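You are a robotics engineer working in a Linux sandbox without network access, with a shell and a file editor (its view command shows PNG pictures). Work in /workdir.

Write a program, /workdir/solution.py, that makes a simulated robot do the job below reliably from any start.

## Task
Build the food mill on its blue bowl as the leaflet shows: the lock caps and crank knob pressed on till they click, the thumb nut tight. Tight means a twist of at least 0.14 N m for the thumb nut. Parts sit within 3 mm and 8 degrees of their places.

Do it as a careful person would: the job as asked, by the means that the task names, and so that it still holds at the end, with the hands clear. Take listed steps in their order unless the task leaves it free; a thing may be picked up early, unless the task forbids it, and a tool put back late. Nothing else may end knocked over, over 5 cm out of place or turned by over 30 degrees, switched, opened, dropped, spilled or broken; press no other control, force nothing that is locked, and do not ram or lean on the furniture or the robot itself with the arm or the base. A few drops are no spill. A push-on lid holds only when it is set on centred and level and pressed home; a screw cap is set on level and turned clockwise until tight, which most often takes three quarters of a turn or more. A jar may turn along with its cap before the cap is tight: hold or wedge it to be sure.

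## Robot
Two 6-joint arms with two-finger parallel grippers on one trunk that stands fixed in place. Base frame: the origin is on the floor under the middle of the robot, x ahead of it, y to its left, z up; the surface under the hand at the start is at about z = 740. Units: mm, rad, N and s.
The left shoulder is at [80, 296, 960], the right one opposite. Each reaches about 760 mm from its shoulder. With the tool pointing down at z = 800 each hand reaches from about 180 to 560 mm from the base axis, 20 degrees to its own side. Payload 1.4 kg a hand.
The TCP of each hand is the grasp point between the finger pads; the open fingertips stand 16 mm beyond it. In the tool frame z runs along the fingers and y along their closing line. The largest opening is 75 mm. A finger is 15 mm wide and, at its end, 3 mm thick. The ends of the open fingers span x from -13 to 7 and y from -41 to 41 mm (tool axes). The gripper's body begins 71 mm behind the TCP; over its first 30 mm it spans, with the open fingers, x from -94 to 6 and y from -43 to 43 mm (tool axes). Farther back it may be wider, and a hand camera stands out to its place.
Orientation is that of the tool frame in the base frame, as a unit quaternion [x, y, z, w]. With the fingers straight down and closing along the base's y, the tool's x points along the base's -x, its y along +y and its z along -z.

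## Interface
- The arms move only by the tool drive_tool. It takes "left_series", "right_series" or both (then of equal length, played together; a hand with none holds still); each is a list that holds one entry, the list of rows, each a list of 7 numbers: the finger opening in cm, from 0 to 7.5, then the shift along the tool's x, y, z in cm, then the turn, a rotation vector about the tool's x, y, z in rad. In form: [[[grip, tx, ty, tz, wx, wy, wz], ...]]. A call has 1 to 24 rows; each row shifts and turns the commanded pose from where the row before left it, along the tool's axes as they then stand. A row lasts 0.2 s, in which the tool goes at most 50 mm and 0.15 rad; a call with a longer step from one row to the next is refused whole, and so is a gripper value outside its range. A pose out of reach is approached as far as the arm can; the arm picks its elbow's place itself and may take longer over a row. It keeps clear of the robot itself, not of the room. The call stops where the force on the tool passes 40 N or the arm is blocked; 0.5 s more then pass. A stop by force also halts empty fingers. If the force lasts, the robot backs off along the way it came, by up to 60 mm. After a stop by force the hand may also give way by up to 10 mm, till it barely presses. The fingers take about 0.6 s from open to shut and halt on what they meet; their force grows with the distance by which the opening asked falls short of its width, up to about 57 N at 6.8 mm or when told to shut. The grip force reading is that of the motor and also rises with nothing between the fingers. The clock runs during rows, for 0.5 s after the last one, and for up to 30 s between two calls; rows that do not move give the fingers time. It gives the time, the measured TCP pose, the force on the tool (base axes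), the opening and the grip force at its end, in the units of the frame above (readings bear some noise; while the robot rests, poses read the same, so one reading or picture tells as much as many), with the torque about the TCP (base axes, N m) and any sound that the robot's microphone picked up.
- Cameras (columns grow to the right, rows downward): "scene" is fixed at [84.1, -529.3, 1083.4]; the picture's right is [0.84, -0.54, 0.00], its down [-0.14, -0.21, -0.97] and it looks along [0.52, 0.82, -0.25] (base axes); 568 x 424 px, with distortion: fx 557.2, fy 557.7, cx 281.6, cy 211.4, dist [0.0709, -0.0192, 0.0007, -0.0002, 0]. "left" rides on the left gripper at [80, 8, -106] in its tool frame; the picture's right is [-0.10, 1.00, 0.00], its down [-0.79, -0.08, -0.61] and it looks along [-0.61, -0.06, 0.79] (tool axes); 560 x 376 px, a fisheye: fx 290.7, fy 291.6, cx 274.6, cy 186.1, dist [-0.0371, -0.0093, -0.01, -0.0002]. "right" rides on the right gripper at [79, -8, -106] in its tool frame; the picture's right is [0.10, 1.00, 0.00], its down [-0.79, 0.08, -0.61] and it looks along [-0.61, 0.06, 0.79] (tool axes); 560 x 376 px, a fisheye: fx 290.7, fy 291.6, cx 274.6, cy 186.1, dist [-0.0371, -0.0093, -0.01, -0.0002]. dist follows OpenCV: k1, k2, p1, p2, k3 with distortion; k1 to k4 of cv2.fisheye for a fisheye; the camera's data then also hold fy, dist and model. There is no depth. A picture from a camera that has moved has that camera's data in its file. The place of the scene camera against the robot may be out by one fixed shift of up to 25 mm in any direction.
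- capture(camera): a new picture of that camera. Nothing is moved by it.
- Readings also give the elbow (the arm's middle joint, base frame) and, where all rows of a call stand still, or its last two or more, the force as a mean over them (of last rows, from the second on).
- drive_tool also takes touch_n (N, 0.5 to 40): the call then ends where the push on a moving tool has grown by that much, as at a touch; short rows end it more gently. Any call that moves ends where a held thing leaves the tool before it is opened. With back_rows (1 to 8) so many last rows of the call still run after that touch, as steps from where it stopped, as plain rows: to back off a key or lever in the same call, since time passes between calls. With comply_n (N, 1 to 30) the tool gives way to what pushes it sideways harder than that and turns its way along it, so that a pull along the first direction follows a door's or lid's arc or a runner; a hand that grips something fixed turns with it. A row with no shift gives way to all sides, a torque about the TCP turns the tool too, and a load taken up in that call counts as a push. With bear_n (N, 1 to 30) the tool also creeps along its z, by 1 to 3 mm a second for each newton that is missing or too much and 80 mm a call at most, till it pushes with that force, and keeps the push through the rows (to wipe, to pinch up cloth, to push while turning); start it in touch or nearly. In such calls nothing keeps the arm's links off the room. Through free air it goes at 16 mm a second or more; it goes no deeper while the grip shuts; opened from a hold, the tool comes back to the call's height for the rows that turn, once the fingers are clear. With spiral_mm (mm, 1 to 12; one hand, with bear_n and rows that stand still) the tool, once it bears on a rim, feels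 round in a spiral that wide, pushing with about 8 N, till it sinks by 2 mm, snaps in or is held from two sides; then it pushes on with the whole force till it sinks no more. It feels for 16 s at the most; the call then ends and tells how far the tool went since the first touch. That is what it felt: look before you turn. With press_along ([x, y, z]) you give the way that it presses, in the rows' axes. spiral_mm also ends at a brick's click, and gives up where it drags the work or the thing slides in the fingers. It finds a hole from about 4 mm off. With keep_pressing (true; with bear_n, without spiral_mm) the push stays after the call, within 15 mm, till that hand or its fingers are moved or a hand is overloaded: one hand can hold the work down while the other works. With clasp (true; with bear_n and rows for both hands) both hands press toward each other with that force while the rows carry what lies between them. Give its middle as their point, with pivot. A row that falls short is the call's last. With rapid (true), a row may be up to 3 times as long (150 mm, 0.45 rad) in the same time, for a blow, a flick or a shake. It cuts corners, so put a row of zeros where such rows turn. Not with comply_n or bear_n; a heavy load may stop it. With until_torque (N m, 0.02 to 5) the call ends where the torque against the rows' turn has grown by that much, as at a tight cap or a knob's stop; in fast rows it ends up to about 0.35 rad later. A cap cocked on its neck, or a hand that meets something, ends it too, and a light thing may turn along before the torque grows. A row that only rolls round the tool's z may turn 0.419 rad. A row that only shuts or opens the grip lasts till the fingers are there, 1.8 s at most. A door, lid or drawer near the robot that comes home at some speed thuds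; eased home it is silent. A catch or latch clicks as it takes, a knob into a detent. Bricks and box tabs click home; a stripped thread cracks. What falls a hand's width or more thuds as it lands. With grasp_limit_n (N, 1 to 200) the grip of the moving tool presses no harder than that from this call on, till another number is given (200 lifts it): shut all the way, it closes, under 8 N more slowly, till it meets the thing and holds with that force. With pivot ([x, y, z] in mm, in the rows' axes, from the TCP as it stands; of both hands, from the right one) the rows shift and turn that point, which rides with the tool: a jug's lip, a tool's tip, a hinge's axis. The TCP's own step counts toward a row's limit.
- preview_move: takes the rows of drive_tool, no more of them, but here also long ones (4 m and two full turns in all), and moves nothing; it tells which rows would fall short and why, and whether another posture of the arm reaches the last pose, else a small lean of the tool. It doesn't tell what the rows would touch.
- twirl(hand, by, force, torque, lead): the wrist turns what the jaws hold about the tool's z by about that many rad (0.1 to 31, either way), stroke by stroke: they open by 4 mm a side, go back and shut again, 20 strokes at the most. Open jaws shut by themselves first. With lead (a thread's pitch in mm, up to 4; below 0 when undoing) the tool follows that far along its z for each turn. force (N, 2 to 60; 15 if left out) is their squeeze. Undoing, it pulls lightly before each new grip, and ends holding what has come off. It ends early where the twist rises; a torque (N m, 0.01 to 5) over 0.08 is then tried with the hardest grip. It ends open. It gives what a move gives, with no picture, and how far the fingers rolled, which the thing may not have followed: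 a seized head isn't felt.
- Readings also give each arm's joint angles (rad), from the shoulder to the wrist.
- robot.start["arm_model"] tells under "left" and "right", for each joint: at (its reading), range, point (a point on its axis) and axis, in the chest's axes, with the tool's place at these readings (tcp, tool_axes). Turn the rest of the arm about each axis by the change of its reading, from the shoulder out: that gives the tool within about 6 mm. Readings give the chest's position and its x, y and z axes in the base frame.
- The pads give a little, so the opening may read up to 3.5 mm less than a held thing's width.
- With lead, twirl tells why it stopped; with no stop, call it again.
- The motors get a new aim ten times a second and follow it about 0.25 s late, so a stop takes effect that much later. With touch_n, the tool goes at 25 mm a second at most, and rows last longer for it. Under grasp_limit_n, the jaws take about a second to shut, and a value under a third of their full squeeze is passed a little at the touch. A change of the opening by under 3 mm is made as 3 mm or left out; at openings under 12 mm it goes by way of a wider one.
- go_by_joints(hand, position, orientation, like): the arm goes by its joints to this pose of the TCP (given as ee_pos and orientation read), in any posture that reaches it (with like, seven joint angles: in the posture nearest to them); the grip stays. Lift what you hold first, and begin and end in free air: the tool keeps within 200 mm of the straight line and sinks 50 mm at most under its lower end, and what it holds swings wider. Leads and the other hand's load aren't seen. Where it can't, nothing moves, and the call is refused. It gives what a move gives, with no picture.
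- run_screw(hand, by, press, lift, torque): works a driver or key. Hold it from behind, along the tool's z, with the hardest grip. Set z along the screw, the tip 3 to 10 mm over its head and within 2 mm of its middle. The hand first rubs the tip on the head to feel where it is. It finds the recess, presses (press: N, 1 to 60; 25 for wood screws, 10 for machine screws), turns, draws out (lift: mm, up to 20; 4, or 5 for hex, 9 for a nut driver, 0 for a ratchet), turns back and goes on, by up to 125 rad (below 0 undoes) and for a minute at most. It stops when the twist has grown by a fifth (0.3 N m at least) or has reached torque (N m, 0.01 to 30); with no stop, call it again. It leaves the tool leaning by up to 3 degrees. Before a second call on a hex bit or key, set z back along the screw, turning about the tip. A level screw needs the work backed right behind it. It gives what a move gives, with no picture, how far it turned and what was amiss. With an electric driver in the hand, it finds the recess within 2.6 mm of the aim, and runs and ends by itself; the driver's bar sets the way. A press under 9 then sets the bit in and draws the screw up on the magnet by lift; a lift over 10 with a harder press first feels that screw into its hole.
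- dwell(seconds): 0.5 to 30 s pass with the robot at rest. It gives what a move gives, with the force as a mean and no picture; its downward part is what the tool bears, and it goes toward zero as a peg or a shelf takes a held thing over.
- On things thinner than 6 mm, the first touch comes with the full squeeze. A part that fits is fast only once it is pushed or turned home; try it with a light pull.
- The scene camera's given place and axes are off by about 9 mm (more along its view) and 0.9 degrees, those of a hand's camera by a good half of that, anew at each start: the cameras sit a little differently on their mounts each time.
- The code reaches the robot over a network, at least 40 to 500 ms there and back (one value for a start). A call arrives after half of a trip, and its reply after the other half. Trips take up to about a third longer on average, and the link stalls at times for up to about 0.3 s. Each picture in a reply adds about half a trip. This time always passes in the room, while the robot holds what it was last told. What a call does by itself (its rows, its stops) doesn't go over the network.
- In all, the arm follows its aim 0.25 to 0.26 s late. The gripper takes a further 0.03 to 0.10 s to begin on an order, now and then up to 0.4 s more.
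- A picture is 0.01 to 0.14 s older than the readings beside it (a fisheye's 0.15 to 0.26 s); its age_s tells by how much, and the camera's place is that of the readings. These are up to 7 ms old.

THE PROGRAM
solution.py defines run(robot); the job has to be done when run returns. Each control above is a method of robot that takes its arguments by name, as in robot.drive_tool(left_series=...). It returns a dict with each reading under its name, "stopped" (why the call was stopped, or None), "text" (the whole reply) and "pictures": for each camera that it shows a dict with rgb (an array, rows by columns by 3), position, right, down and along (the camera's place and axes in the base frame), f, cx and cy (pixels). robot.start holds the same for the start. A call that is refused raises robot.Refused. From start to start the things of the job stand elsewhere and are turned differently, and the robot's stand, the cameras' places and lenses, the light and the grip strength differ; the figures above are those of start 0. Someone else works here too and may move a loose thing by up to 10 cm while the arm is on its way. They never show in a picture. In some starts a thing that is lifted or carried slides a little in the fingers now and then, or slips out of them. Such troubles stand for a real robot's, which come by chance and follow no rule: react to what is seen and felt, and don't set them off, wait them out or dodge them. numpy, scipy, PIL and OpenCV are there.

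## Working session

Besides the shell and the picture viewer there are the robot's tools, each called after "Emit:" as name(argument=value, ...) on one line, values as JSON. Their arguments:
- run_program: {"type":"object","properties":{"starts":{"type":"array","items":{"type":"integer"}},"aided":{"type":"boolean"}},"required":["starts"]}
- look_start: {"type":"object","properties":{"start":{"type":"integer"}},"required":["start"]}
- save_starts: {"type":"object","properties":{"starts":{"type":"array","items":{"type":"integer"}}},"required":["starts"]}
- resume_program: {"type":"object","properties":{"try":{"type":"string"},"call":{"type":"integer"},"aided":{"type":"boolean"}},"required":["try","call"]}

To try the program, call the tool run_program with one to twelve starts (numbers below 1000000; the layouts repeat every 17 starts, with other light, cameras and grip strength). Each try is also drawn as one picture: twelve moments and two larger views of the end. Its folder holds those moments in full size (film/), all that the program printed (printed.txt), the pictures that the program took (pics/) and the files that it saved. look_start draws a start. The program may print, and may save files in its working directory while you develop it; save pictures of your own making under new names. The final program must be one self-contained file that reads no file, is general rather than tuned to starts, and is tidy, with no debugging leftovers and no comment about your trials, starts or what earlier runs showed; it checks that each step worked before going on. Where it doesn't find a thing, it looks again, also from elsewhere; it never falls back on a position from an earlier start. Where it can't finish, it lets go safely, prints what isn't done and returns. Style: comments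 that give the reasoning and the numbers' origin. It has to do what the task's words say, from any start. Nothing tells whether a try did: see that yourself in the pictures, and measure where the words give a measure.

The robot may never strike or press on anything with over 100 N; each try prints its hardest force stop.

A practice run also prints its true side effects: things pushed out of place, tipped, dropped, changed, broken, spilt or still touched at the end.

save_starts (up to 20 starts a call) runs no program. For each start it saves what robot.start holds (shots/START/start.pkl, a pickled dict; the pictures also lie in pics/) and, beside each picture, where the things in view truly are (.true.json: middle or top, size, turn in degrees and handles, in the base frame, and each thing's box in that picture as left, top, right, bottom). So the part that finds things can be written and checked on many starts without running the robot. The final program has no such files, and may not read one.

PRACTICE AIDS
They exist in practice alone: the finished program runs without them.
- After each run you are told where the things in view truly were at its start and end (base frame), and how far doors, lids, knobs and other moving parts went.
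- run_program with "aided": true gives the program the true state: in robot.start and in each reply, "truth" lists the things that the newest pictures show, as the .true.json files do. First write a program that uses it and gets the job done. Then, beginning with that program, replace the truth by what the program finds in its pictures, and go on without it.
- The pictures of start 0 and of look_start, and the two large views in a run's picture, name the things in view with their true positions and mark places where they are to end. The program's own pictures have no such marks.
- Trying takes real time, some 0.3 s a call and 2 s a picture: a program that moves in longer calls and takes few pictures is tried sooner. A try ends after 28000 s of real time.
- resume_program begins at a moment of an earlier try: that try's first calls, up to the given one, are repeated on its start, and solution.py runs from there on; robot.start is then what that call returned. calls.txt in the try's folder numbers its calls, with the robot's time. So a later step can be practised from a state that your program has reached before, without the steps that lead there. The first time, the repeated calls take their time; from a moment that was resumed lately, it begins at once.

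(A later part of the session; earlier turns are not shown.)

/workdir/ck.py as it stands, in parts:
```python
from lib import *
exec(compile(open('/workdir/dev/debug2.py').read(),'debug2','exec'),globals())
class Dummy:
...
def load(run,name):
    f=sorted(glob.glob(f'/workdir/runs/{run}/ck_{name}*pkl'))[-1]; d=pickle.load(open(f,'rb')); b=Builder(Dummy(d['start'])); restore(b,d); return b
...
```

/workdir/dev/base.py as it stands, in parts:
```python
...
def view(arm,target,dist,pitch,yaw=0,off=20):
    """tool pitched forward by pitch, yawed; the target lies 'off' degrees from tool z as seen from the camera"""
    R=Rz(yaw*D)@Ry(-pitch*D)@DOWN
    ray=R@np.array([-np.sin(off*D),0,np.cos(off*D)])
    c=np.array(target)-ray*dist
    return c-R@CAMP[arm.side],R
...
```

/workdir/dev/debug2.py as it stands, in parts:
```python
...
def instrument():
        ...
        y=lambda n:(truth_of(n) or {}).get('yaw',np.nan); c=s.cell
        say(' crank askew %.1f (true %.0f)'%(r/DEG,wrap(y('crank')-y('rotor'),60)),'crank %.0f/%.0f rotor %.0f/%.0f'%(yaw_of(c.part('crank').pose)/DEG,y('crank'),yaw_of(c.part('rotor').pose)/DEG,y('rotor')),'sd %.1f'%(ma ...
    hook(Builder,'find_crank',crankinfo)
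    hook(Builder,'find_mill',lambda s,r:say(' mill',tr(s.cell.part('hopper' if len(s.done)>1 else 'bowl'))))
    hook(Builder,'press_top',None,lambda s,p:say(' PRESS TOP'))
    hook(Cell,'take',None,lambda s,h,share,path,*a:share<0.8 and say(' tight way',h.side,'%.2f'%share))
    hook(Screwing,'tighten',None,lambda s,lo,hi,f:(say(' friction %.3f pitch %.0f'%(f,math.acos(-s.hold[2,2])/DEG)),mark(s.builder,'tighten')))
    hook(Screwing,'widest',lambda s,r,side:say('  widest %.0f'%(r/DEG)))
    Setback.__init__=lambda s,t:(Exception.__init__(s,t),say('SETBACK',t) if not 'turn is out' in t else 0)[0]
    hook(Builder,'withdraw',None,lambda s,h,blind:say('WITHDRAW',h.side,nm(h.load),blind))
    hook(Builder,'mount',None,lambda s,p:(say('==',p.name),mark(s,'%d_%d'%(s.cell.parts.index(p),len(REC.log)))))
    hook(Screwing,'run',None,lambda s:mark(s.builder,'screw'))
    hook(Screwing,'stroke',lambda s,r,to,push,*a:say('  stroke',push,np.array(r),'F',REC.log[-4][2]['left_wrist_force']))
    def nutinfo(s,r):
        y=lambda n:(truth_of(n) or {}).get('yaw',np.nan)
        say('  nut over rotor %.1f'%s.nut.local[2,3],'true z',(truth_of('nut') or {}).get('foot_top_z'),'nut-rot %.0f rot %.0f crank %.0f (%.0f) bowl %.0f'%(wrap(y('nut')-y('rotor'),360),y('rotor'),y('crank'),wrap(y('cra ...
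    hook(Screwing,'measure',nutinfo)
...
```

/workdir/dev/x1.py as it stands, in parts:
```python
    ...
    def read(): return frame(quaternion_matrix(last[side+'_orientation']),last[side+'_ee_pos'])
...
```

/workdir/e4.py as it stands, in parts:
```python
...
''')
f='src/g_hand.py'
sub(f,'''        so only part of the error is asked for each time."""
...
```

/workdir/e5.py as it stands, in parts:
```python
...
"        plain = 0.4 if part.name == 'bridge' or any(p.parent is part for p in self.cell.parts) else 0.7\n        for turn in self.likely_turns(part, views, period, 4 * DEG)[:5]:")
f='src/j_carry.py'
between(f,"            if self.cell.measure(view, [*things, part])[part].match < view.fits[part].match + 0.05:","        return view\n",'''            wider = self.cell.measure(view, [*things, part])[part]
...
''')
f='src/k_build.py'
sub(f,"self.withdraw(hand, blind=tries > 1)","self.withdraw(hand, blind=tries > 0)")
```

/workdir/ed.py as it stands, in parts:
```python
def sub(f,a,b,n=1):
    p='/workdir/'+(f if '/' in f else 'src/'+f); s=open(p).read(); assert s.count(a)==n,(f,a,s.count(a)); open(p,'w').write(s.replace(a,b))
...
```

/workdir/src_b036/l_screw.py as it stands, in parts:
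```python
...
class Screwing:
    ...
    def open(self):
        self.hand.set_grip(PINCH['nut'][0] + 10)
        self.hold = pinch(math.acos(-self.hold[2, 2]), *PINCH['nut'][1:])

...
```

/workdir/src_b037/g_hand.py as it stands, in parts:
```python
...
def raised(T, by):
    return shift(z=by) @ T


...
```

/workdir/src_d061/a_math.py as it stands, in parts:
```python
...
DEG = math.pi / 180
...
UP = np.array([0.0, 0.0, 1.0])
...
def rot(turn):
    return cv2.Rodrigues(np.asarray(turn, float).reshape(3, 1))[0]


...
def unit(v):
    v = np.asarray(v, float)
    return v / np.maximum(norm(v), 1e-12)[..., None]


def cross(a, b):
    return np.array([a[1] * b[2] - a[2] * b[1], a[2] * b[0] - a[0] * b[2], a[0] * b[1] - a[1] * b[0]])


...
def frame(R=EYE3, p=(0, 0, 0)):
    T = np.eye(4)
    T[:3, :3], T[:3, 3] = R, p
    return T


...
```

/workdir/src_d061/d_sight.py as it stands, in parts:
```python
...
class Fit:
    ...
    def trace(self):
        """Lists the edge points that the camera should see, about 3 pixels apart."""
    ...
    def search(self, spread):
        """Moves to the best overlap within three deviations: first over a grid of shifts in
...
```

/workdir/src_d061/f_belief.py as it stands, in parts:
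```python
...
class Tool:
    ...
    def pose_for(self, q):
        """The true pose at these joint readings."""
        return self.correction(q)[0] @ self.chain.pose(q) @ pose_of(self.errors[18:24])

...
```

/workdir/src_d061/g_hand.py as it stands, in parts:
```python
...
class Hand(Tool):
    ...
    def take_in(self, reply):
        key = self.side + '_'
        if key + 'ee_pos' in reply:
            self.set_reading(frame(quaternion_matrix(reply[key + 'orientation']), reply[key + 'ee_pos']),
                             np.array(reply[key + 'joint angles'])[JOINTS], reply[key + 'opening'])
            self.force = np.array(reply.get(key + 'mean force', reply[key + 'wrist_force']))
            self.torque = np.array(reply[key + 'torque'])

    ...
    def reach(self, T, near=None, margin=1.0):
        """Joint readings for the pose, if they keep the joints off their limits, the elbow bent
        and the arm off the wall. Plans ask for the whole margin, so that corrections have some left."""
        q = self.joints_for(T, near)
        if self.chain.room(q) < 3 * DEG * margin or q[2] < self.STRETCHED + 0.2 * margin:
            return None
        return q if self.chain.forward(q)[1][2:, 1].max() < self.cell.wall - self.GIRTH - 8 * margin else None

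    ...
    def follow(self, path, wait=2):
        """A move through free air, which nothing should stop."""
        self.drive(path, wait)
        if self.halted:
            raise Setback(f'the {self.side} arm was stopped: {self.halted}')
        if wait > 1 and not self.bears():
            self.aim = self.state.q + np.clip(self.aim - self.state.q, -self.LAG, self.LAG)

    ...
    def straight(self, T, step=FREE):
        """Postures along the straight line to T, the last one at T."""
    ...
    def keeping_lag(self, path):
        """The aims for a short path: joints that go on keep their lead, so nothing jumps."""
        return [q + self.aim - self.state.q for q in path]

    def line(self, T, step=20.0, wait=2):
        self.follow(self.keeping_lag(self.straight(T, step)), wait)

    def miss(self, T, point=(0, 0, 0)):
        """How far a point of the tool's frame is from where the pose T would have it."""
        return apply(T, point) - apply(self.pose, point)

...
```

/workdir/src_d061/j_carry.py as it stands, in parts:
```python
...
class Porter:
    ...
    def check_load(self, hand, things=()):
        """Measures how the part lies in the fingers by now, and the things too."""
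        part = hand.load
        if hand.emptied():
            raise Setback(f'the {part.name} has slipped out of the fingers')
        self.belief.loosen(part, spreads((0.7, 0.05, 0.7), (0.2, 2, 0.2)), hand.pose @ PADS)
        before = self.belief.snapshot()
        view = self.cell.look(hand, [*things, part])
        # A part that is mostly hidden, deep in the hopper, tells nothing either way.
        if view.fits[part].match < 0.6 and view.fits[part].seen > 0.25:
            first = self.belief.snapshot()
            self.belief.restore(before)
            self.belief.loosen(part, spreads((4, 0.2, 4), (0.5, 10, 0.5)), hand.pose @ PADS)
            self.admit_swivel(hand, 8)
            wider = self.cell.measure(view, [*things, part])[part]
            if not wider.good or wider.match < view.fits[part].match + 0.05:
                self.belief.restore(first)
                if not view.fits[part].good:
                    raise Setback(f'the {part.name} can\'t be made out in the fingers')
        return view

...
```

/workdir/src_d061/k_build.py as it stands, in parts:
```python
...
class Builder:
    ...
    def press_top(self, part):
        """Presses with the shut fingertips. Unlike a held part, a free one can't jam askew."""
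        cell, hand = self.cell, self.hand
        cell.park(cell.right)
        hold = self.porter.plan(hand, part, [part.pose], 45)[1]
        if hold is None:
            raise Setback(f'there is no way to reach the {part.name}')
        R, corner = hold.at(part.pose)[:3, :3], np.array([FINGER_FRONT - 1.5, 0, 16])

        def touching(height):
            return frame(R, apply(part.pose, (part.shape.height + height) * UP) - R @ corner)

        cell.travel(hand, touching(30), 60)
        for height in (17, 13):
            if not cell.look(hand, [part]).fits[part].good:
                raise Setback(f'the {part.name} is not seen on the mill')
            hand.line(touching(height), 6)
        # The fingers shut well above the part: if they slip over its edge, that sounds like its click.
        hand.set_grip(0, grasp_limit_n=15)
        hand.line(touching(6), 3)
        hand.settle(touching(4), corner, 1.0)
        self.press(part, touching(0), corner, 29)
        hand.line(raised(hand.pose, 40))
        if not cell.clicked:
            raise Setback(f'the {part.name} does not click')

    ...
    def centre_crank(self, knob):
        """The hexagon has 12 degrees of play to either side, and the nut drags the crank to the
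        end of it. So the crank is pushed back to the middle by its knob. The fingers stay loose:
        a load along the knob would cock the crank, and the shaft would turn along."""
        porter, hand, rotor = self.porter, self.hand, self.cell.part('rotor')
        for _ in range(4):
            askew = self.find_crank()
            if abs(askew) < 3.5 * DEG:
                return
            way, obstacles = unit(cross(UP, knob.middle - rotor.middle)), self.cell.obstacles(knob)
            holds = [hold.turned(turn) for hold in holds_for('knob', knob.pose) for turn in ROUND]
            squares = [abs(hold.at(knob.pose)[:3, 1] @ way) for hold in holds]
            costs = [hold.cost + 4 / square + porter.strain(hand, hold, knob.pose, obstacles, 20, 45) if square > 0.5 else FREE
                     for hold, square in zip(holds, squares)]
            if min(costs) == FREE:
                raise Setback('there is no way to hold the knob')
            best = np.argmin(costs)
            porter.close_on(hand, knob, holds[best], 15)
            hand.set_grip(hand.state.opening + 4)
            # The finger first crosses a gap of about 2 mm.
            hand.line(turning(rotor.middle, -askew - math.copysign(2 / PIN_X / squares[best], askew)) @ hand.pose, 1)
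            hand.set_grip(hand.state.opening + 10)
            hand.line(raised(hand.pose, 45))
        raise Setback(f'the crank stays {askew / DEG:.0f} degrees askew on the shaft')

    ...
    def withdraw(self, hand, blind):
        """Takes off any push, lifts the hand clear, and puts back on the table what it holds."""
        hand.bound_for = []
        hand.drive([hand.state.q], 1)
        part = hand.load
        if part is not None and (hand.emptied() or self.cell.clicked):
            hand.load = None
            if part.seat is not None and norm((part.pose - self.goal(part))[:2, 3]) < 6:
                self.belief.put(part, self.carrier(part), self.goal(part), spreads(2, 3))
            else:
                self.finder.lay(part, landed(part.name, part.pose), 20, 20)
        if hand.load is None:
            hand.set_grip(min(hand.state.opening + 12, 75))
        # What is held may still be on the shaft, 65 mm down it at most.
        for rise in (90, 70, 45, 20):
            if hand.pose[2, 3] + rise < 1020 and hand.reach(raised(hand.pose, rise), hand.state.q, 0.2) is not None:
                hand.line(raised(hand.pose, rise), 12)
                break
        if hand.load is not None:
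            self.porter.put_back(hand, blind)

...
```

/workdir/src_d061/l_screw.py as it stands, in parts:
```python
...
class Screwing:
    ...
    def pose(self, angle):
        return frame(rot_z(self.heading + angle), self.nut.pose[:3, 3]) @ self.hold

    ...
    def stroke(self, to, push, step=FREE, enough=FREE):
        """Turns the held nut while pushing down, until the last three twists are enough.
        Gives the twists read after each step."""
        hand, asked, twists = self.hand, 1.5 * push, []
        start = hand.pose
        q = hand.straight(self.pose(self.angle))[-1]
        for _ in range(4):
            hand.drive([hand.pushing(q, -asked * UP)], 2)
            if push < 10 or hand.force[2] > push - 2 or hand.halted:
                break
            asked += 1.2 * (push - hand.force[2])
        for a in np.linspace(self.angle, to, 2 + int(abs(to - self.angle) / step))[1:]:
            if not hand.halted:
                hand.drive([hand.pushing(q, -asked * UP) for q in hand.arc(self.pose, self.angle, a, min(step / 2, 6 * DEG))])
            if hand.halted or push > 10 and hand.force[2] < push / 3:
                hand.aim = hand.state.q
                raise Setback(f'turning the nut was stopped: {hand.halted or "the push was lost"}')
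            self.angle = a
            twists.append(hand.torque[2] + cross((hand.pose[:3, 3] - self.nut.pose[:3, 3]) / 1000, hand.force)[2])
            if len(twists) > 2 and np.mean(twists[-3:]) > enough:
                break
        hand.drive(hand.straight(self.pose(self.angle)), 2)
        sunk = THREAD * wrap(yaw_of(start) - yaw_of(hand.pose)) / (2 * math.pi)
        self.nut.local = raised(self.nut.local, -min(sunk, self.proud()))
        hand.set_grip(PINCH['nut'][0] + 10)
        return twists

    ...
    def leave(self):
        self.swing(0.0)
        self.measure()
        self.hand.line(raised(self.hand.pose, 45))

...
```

```bash
cd /workdir && python - <<'E'
from ed import *
sub('src/g_hand.py',"""    def miss(self, T, point=(0, 0, 0)):
""","""    def lift(self, mm):
        \"\"\"Raises the tool off the work. Where the arm's reach ends, it leans outward or rises less.\"\"\"
        hinge = cross(unit((self.pose[:3, 3] - self.chain.foot) * (1, 1, 0)), UP)
        for share, lean in ((1, 0), (0.75, 0), (1, 10), (0.75, 20), (0.4, 0), (0.4, 20)):
            try:
                path = self.straight(frame(rot(hinge * lean * DEG) @ self.pose[:3, :3], self.pose[:3, 3] + share * mm * UP), 12)
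            except Setback:
                continue
            return self.follow(self.keeping_lag(path))

    def miss(self, T, point=(0, 0, 0)):
""")
sub('src/k_build.py',"""        for rise in (90, 70, 45, 20):
            if hand.pose[2, 3] + rise < 1020 and hand.reach(raised(hand.pose, rise), hand.state.q, 0.2) is not None:
                hand.line(raised(hand.pose, rise), 12)
                break
""","""        hand.lift(np.clip(1010 - hand.pose[2, 3], 0, 90))
""")
sub('src/k_build.py',"hand.line(raised(hand.pose, 40))","hand.lift(40)")
sub('src/k_build.py',"hand.line(raised(hand.pose, 45))","hand.lift(45)")
sub('src/l_screw.py',"self.hand.line(raised(self.hand.pose, 45))","self.hand.lift(45)")
sub('src/j_carry.py',"""            if not wider.good or wider.match < view.fits[part].match + 0.05:
""","""            # By its freedom alone the wider fit gains up to 0.12.
            if not wider.good or wider.match < view.fits[part].match + (0.15 if view.fits[part].good else 0.05):
""")
sub('dev/debug2.py',"if not 'turn is out' in t else 0","if not 'turn is out' in t and sys._getframe(2).f_code.co_name!='lift' else 0")
E
cat > t116.py <<'E'
from ck import *
for run,ck,at in (('061_start175','8_584',674),('061_start166','11_1211',1203)):
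    b=load(run,ck); c=b.cell; h=c.left
    L=pickle.load(open(f'runs/{run}/log.pkl','rb'))['log']
    h.take_in(L[at-1][2]); h.aim=h.state.q
    h.follow=lambda p:print(len(p),h.pose[:3,3],h.pose_for(p[-1])[:3,3],math.acos(-h.pose[2,2])/DEG,math.acos(-h.pose_for(p[-1])[2,2])/DEG)
    h.lift(90); h.lift(45); h.lift(0)
E
timeout 100 python t116.py; ./show.sh 061_start174 130 | sed -n '/== nut/,$p' | cut -c1-130 | head -90
```

```text
6 [470.06 183.79 900.56] [470.08 183.79 968.08] 4.161101417497297 16.604662290171454
4 [470.06 183.79 900.56] [470.08 183.79 945.57] 4.161101417497297 6.824196204465393
1 [470.06 183.79 900.56] [470.09 183.79 900.57] 4.161101417497297 4.163020784061848
8 [516.69 107.63 909.35] [516.69 107.63 999.35] 23.4608020115613 30.387904002934494
3 [516.69 107.63 909.35] [516.69 107.63 943.1 ] 23.4608020115613 23.460874879626505
1 [516.69 107.63 909.35] [516.69 107.63 909.35] 23.4608020115613 23.460883608985128
[668] == nut
[672]  pick left pitch 40 nut est [467.9 136.6 750.4] y-0 t0.1 z739.6 true [465 137 751] y-6 t0 z740
[687]  picked left open 25.4 slid [-0.5 -0.3  0.5  1.1 -2.   0. ]
[712]  lower nut -> 0.2 at [ 1.  -0.  -2.1] F [-1.24  0.83  7.59]
[714]   widest -50
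[719]   stroke 6 [0.11] F [-4.3, -0.4, 6.5]
[721]   widest -50
[721]   widest 50
[724]   nut over rotor 94.3  [885.0, 907.0] nut-rot 2 rot -94 crank -34 (0) bowl -69 hop [563 209 830] y-171 t0 z784
[736]   stroke 6 [0.07 0.07 0.05 0.06 0.07] F [-2.8, 1.1, 6.1]
[751]   stroke 6 [0.1  0.07 0.06 0.06 0.05] F [-4.7, 0.8, 7.0]
[753]   SURPRISE l bridge
[753]   nut over rotor 93.6  [884.0, 907.0] nut-rot 166 rot -96 crank -36 (0) bowl -69 hop [563 209 830] y-172 t0 z784
[766]   stroke 6 [0.08 0.08 0.07 0.11 0.09] F [-2.3, 0.4, 6.9]
[781]   stroke 6 [0.08 0.09 0.05 0.07 0.11] F [-5.1, 0.4, 7.2]
[784]   nut over rotor 93.6  [884.0, 906.0] nut-rot -25 rot -100 crank -40 (0) bowl -69 hop [564 209 830] y-172 t0 z784
[794]   stroke 6 [0.08] F [-5.4, 1.8, 5.4]
[805]   stroke 6 [0.09] F [-4.2, 1.2, 6.9]
[807]   nut over rotor 93.1  [883.0, 906.0] nut-rot 146 rot -105 crank -45 (0) bowl -69 hop [563 209 830] y-172 t0 z784
[817]   stroke 6 [0.03] F [-4.4, 2.1, 7.3]
[828]   stroke 6 [0.09] F [-4.5, 1.2, 7.9]
[831]   nut over rotor 92.6  [883.0, 905.0] nut-rot -48 rot -107 crank -48 (-1) bowl -69 hop [564 208 830] y-172 t0 z784
[841]   stroke 6 [0.09] F [-3.6, 1.3, 5.9]
[851]   stroke 6 [0.05] F [-3.9, 0.6, 5.5]
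[854]   nut over rotor 92.3  [882.0, 905.0] nut-rot 120 rot -112 crank -52 (0) bowl -69 hop [562 208 830] y-172 t0 z784
[863]   stroke 6 [0.1] F [-4.1, 1.1, 6.3]
[874]   stroke 6 [0.06] F [-3.8, 1.1, 6.5]
[877]   nut over rotor 92.0  [882.0, 904.0] nut-rot -74 rot -115 crank -55 (0) bowl -69 hop [563 208 830] y-172 t0 z784
[886]   stroke 6 [0.07] F [-5.3, 1.4, 9.0]
[897]   stroke 6 [0.09] F [-3.5, 1.2, 8.0]
[899]   nut over rotor 91.2  [881.0, 904.0] nut-rot 91 rot -115 crank -55 (0) bowl -69 hop [563 208 830] y-172 t0 z784
[908]   stroke 6 [0.07] F [-3.4, 0.4, 7.6]
[918]   stroke 6 [0.1] F [-3.8, 0.7, 7.0]
[920]   nut over rotor 90.9  [880.0, 903.0] nut-rot -103 rot -118 crank -58 (0) bowl -69 hop [563 208 830] y-172 t0 z784
[929]   stroke 6 [0.04] F [-3.6, 0.8, 6.6]
[939]   stroke 6 [0.05] F [-3.0, 1.5, 7.5]
[941]   nut over rotor 90.3  [880.0, 902.0] nut-rot 62 rot -119 crank -60 (-1) bowl -69 hop [563 208 830] y-172 t0 z784
[950]   stroke 6 [0.07] F [-4.4, 0.6, 5.5]
[961]   stroke 6 [0.09] F [-4.1, 1.8, 5.7]
[961]  friction 0.072 pitch 34
[964]   nut over rotor 89.7  [879.0, 902.0] nut-rot -135 rot -121 crank -64 (-3) bowl -69 hop [563 207 830] y-172 t0 z784
[990]   stroke 34 [0.08 0.04 0.08 0.09 0.12 0.06 0.09 0.1  0.05 0.06 0.08 0.07 0.04 0.06 0.06 0.07 0.04] F [-2.8, -0.4, 27.0]
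[993]   nut over rotor 89.3  [879.0, 902.0] nut-rot 122 rot -123 crank -68 (-5) bowl -70 hop [563 208 830] y-172 t0 z784
[1019]   stroke 34 [0.1  0.1  0.12 0.1  0.12 0.06 0.05 0.09 0.05 0.05 0.07 0.1  0.15 0.18 0.23 0.2  0.24] F [-3.0, -0.5, 26.5]
[1022]   SURPRISE l bridge
[1022]   nut over rotor 89.1  [879.0, 901.0] nut-rot 49 rot -139 crank -84 (-5) bowl -70 hop [564 207 830] y-175 t0 z784
[1047]   stroke 34 [0.02 0.19 0.25 0.28 0.2  0.21 0.28 0.25 0.21 0.22 0.19 0.22 0.22 0.23 0.23 0.25 0.18] F [-2.3, 0.2, 25.4]
[1049]   SURPRISE l bridge
[1049]   nut over rotor 89.2  [879.0, 901.0] nut-rot 48 rot 132 crank -175 (-7) bowl -71 hop [564 208 830] y-176 t0 z784
[1074]   stroke 34 [0.03 0.29 0.24 0.21 0.24 0.24 0.21 0.2  0.22 0.19 0.21 0.23 0.2  0.2  0.19 0.24 0.17] F [-2.1, -1.0, 24.2]
[1077]   nut over rotor 88.9  [879.0, 901.0] nut-rot 49 rot 42 crank 96 (-6) bowl -72 hop [564 208 830] y-177 t0 z784
[1102]   stroke 34 [0.02 0.27 0.23 0.22 0.24 0.24 0.25 0.2  0.22 0.22 0.2  0.2  0.2  0.18 0.19 0.2  0.22] F [-2.7, -0.1, 26.1]
[1104]   nut over rotor 88.9  [879.0, 901.0] nut-rot 48 rot -47 crank 6 (-7) bowl -72 hop [565 208 830] y-177 t0 z784
[1128]   stroke 34 [0.22 0.23 0.29 0.21 0.25 0.2  0.2  0.27 0.18 0.19 0.2  0.17 0.22 0.22 0.2  0.25 0.24] F [-1.7, -0.3, 25.2]
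[1131]   nut over rotor 88.9  [879.0, 901.0] nut-rot 48 rot -138 crank -85 (-7) bowl -73 hop [565 208 830] y-178 t0 z784
[1157]   stroke 34 [0.01 0.25 0.18 0.25 0.21 0.21 0.23 0.22 0.2  0.2  0.21 0.26 0.2  0.22 0.21 0.2  0.16] F [-1.3, -0.9, 25.3]
[1159]   nut over rotor 89.1  [879.0, 901.0] nut-rot 49 rot 132 crank -175 (-7) bowl -74 hop [565 208 830] y-179 t0 z784
[1184]   stroke 34 [0.08 0.17 0.26 0.24 0.26 0.25 0.2  0.2  0.23 0.15 0.23 0.18 0.21 0.24 0.22 0.23 0.23] F [-3.1, 0.1, 26.4]
[1186]   nut over rotor 89.0  [879.0, 901.0] nut-rot 48 rot 42 crank 95 (-7) bowl -75 hop [566 208 830] y-180 t0 z784
[1198]   stroke 34 [0.05 0.27 0.28 0.25] F [1.6, -0.7, 28.6]
[1200]   nut over rotor 89.1  [879.0, 901.0] nut-rot 48 rot 28 crank 81 (-7) bowl -75 hop [566 207 830] y180 t0 z784
[1201] == knob
[1209]  crank askew -5.8 (true -7) crank 81/81 rotor -153/28 sd 0.4 nut-rot 48
[1226]   widest -50
[1226]   widest 50
[1229]   nut over rotor 89.1  [879.0, 901.0] nut-rot 48 rot 28 crank 81 (-7) bowl -75 hop [566 207 830] y180 t0 z784
[1239]   stroke 6 [0.14] F [-3.2, 0.2, 5.0]
[1241]   nut over rotor 89.2  [879.0, 901.0] nut-rot 48 rot -46 crank 6 (-8) bowl -75 hop [566 207 830] y180 t0 z784
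[1251]   stroke 6 [0.12] F [-4.4, 1.2, 5.8]
[1254]   nut over rotor 89.4  [879.0, 901.0] nut-rot 48 rot -120 crank -68 (-8) bowl -75 hop [566 207 830] y180 t0 z784
[1263]   stroke 6 [0.1] F [-4.5, 1.1, 6.6]
[1265]   nut over rotor 89.2  [879.0, 901.0] nut-rot 48 rot 166 crank -142 (-8) bowl -75 hop [566 207 830] y179 t0 z784
[1274]  crank askew -7.5 (true -8) crank -142/-142 rotor -15/166 sd 0.4 nut-rot 48
[1280]  pick left pitch 22 knob est [514.   27.1 750.6] y-37 t89.7 z750.5 true [512  28 751] y144 t88 z739
[1292]  picked left open 21.0 slid [ 0.5 -0.4  0.1 -0.5 -1.3  0. ]
[1299]  lower knob -> 0.8 at [-1.   0.  -2.3] F [-4.38  3.36 11.85]
[1308]  pick left pitch 0 knob est [377.7  61.3 751. ] y-31 t90.0 z750.9 true [376  61 751] y151 t88 z739
[1323]  picked left open 20.8 slid [ 1.  -0.3  0.7 -0.4 -2.1  0.1]
[1363]  lower knob -> 1.8 at [ 1.4 -0.7  0.3] F [-2.25  0.35  3.88]
[1366]   !! ['heard: snap']
[1367]  pressed True [[1.51, -1.13, 6.02], [0.03, -0.21, 10.69], [-0.5, -0.11, 14.13], [0.04, -0.09, 3.85]]
[1373]  left knob est [532.  178.6 889.9] y22 t1.1 z874.2 true [529 178 890] y-159 t1 z874 | hop [566 207 830] y179 t0 z784
[1384]  crank askew -6.9 (true -7) crank -142/-141 rotor -15/166 sd 0.5 nut-rot 48
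[1411]  crank askew 4.1 (true 2) crank -131/-132 rotor -16/166 sd 0.5 nut-rot 48
[1437]  crank askew 3.2 (true 3) crank -131/-131 rotor -14/166 sd 0.5 nut-rot 49
```

```bash
cd /workdir && python - <<'E'
import pickle,numpy as np,glob,re
L=pickle.load(open('/workdir/runs/061_start174/log.pkl','rb'))['log']
print([round(L[i][2]['left_wrist_force'][2]) for i in range(1050,1130) if L[i][0]!='capture'])
for f in sorted(glob.glob('runs/06[01]_start*/trace.txt')):
    t=open(f).read(); m=re.search(r'friction (\S+) pitch (\d+)',t)
    if not m: continue
    S=re.findall(r'stroke 34 \[([^\]]*)\] F \[([^\]]*)\]',t); fr=float(m[1])
    last=np.array(S[-1][0].split(),float); allv=np.concatenate([np.array(s[0].split(),float) for s in S])
    print(f[5:17],'fr',fr,'pitch',m[2],'n',len(S),'Fz',[round(float(s[1].split(',')[2])) for s in S],'last',np.round(last[-6:]-fr,2))
E
```

```text
[0, 2, 1, 36, 28, 29, 28, 27, 27, 28, 27, 27, 25, 26, 26, 25, 26, 27, 26, 25, 24, 0, -1, -2, -2, -1, -1, 0, -1, 37, 29, 28, 28, 28, 28, 28, 29, 27, 28, 26, 25, 26, 27, 26, 27, 26, 26, 0, 0, 1, -1, -1, 0, 1, 36, 28, 27, 27, 27, 26, 25, 27, 24, 25, 25, 25, 24, 24, 26, 25, 24, 25, 0, -1, 0, 0]
060_start154 fr 0.053 pitch 18 n 4 Fz [31, 29, 34, 33] last [0.02 0.14 0.15 0.24 0.23]
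060_start155 fr 0.083 pitch 34 n 3 Fz [31, 31, 33] last [0.08 0.14 0.19 0.2  0.16 0.26]
060_start157 fr 0.068 pitch 38 n 1 Fz [31] last [-0.03  0.05  0.12  0.13  0.22  0.22]
060_start158 fr 0.061 pitch 22 n 4 Fz [29, 31, 31, 34] last [0.09 0.13 0.16 0.2  0.19 0.19]
060_start159 fr 0.07 pitch 22 n 5 Fz [28, 28, 30, 31, 32] last [0.11 0.15 0.16 0.21 0.18 0.22]
060_start160 fr 0.055 pitch 14 n 3 Fz [33, 32, 32] last [0.06 0.1  0.18 0.22 0.24]
060_start161 fr 0.071 pitch 18 n 5 Fz [32, 34, 33, 33, 33] last [0.21 0.16 0.2  0.25]
060_start162 fr 0.058 pitch 18 n 2 Fz [28, 29] last [0.08 0.11 0.17 0.17 0.17 0.22]
060_start163 fr 0.063 pitch 14 n 4 Fz [33, 34, 31, 32] last [0.16 0.16 0.15 0.2  0.19 0.19]
060_start164 fr 0.057 pitch 14 n 5 Fz [29, 28, 29, 30, 34] last [0.05 0.1  0.15 0.16 0.22 0.22]
060_start165 fr 0.077 pitch 26 n 2 Fz [29, 31] last [0.2  0.2  0.18]
061_start166 fr 0.076 pitch 30 n 3 Fz [34, 32, 31] last [0.08 0.09 0.14 0.18 0.21 0.18]
061_start167 fr 0.075 pitch 22 n 6 Fz [32, 31, 29, 28, 28, 30] last [0.1  0.16 0.18 0.18 0.21]
061_start168 fr 0.058 pitch 14 n 3 Fz [30, 32, 33] last [0.04 0.08 0.16 0.19 0.23]
061_start169 fr 0.051 pitch 14 n 4 Fz [29, 29, 30, 31] last [0.17 0.19 0.15 0.22 0.2  0.2 ]
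061_start170 fr 0.059 pitch 14 n 5 Fz [32, 29, 32, 31, 31] last [0.08 0.14 0.11 0.23 0.21 0.2 ]
061_start171 fr 0.065 pitch 18 n 2 Fz [31, 36] last [0.1  0.12 0.16 0.2  0.24]
061_start172 fr 0.073 pitch 34 n 4 Fz [33, 33, 32, 35] last [0.05 0.08 0.07 0.13 0.19 0.27]
061_start173 fr 0.059 pitch 18 n 2 Fz [31, 35] last [0.04 0.08 0.08 0.14 0.22 0.24]
061_start174 fr 0.072 pitch 34 n 9 Fz [27, 26, 25, 24, 26, 25, 25, 26, 29] last [-0.02  0.2   0.21  0.18]
061_start175 fr 0.056 pitch 18 n 5 Fz [29, 30, 31, 29, 34] last [0.05 0.09 0.17 0.22 0.19]
061_start176 fr 0.06 pitch 22 n 3 Fz [34, 33, 34] last [0.04 0.11 0.16 0.17 0.21 0.19]
061_start177 fr 0.069 pitch 14 n 4 Fz [30, 30, 32, 29] last [0.16 0.16 0.17 0.18 0.22 0.18]
```

```bash
cd /workdir && python - <<'E'
from ed import *
sub('src/l_screw.py',"""            if len(twists) > 2 and np.mean(twists[-3:]) > enough:
                break
""","""            if len(twists) > 2 and np.mean(twists[-3:]) > enough:
                break
            # Part of what was read at rest was the joints' friction, which the swing releases.
            asked += 0.6 * max(0, push - 3 - hand.force[2]) * (push > 10)
""")
E
./mk.sh full && cp -r src src_d062 && df -h . | tail -1
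```

```text
/dev/vda        252G   32G   51G  39% /
```

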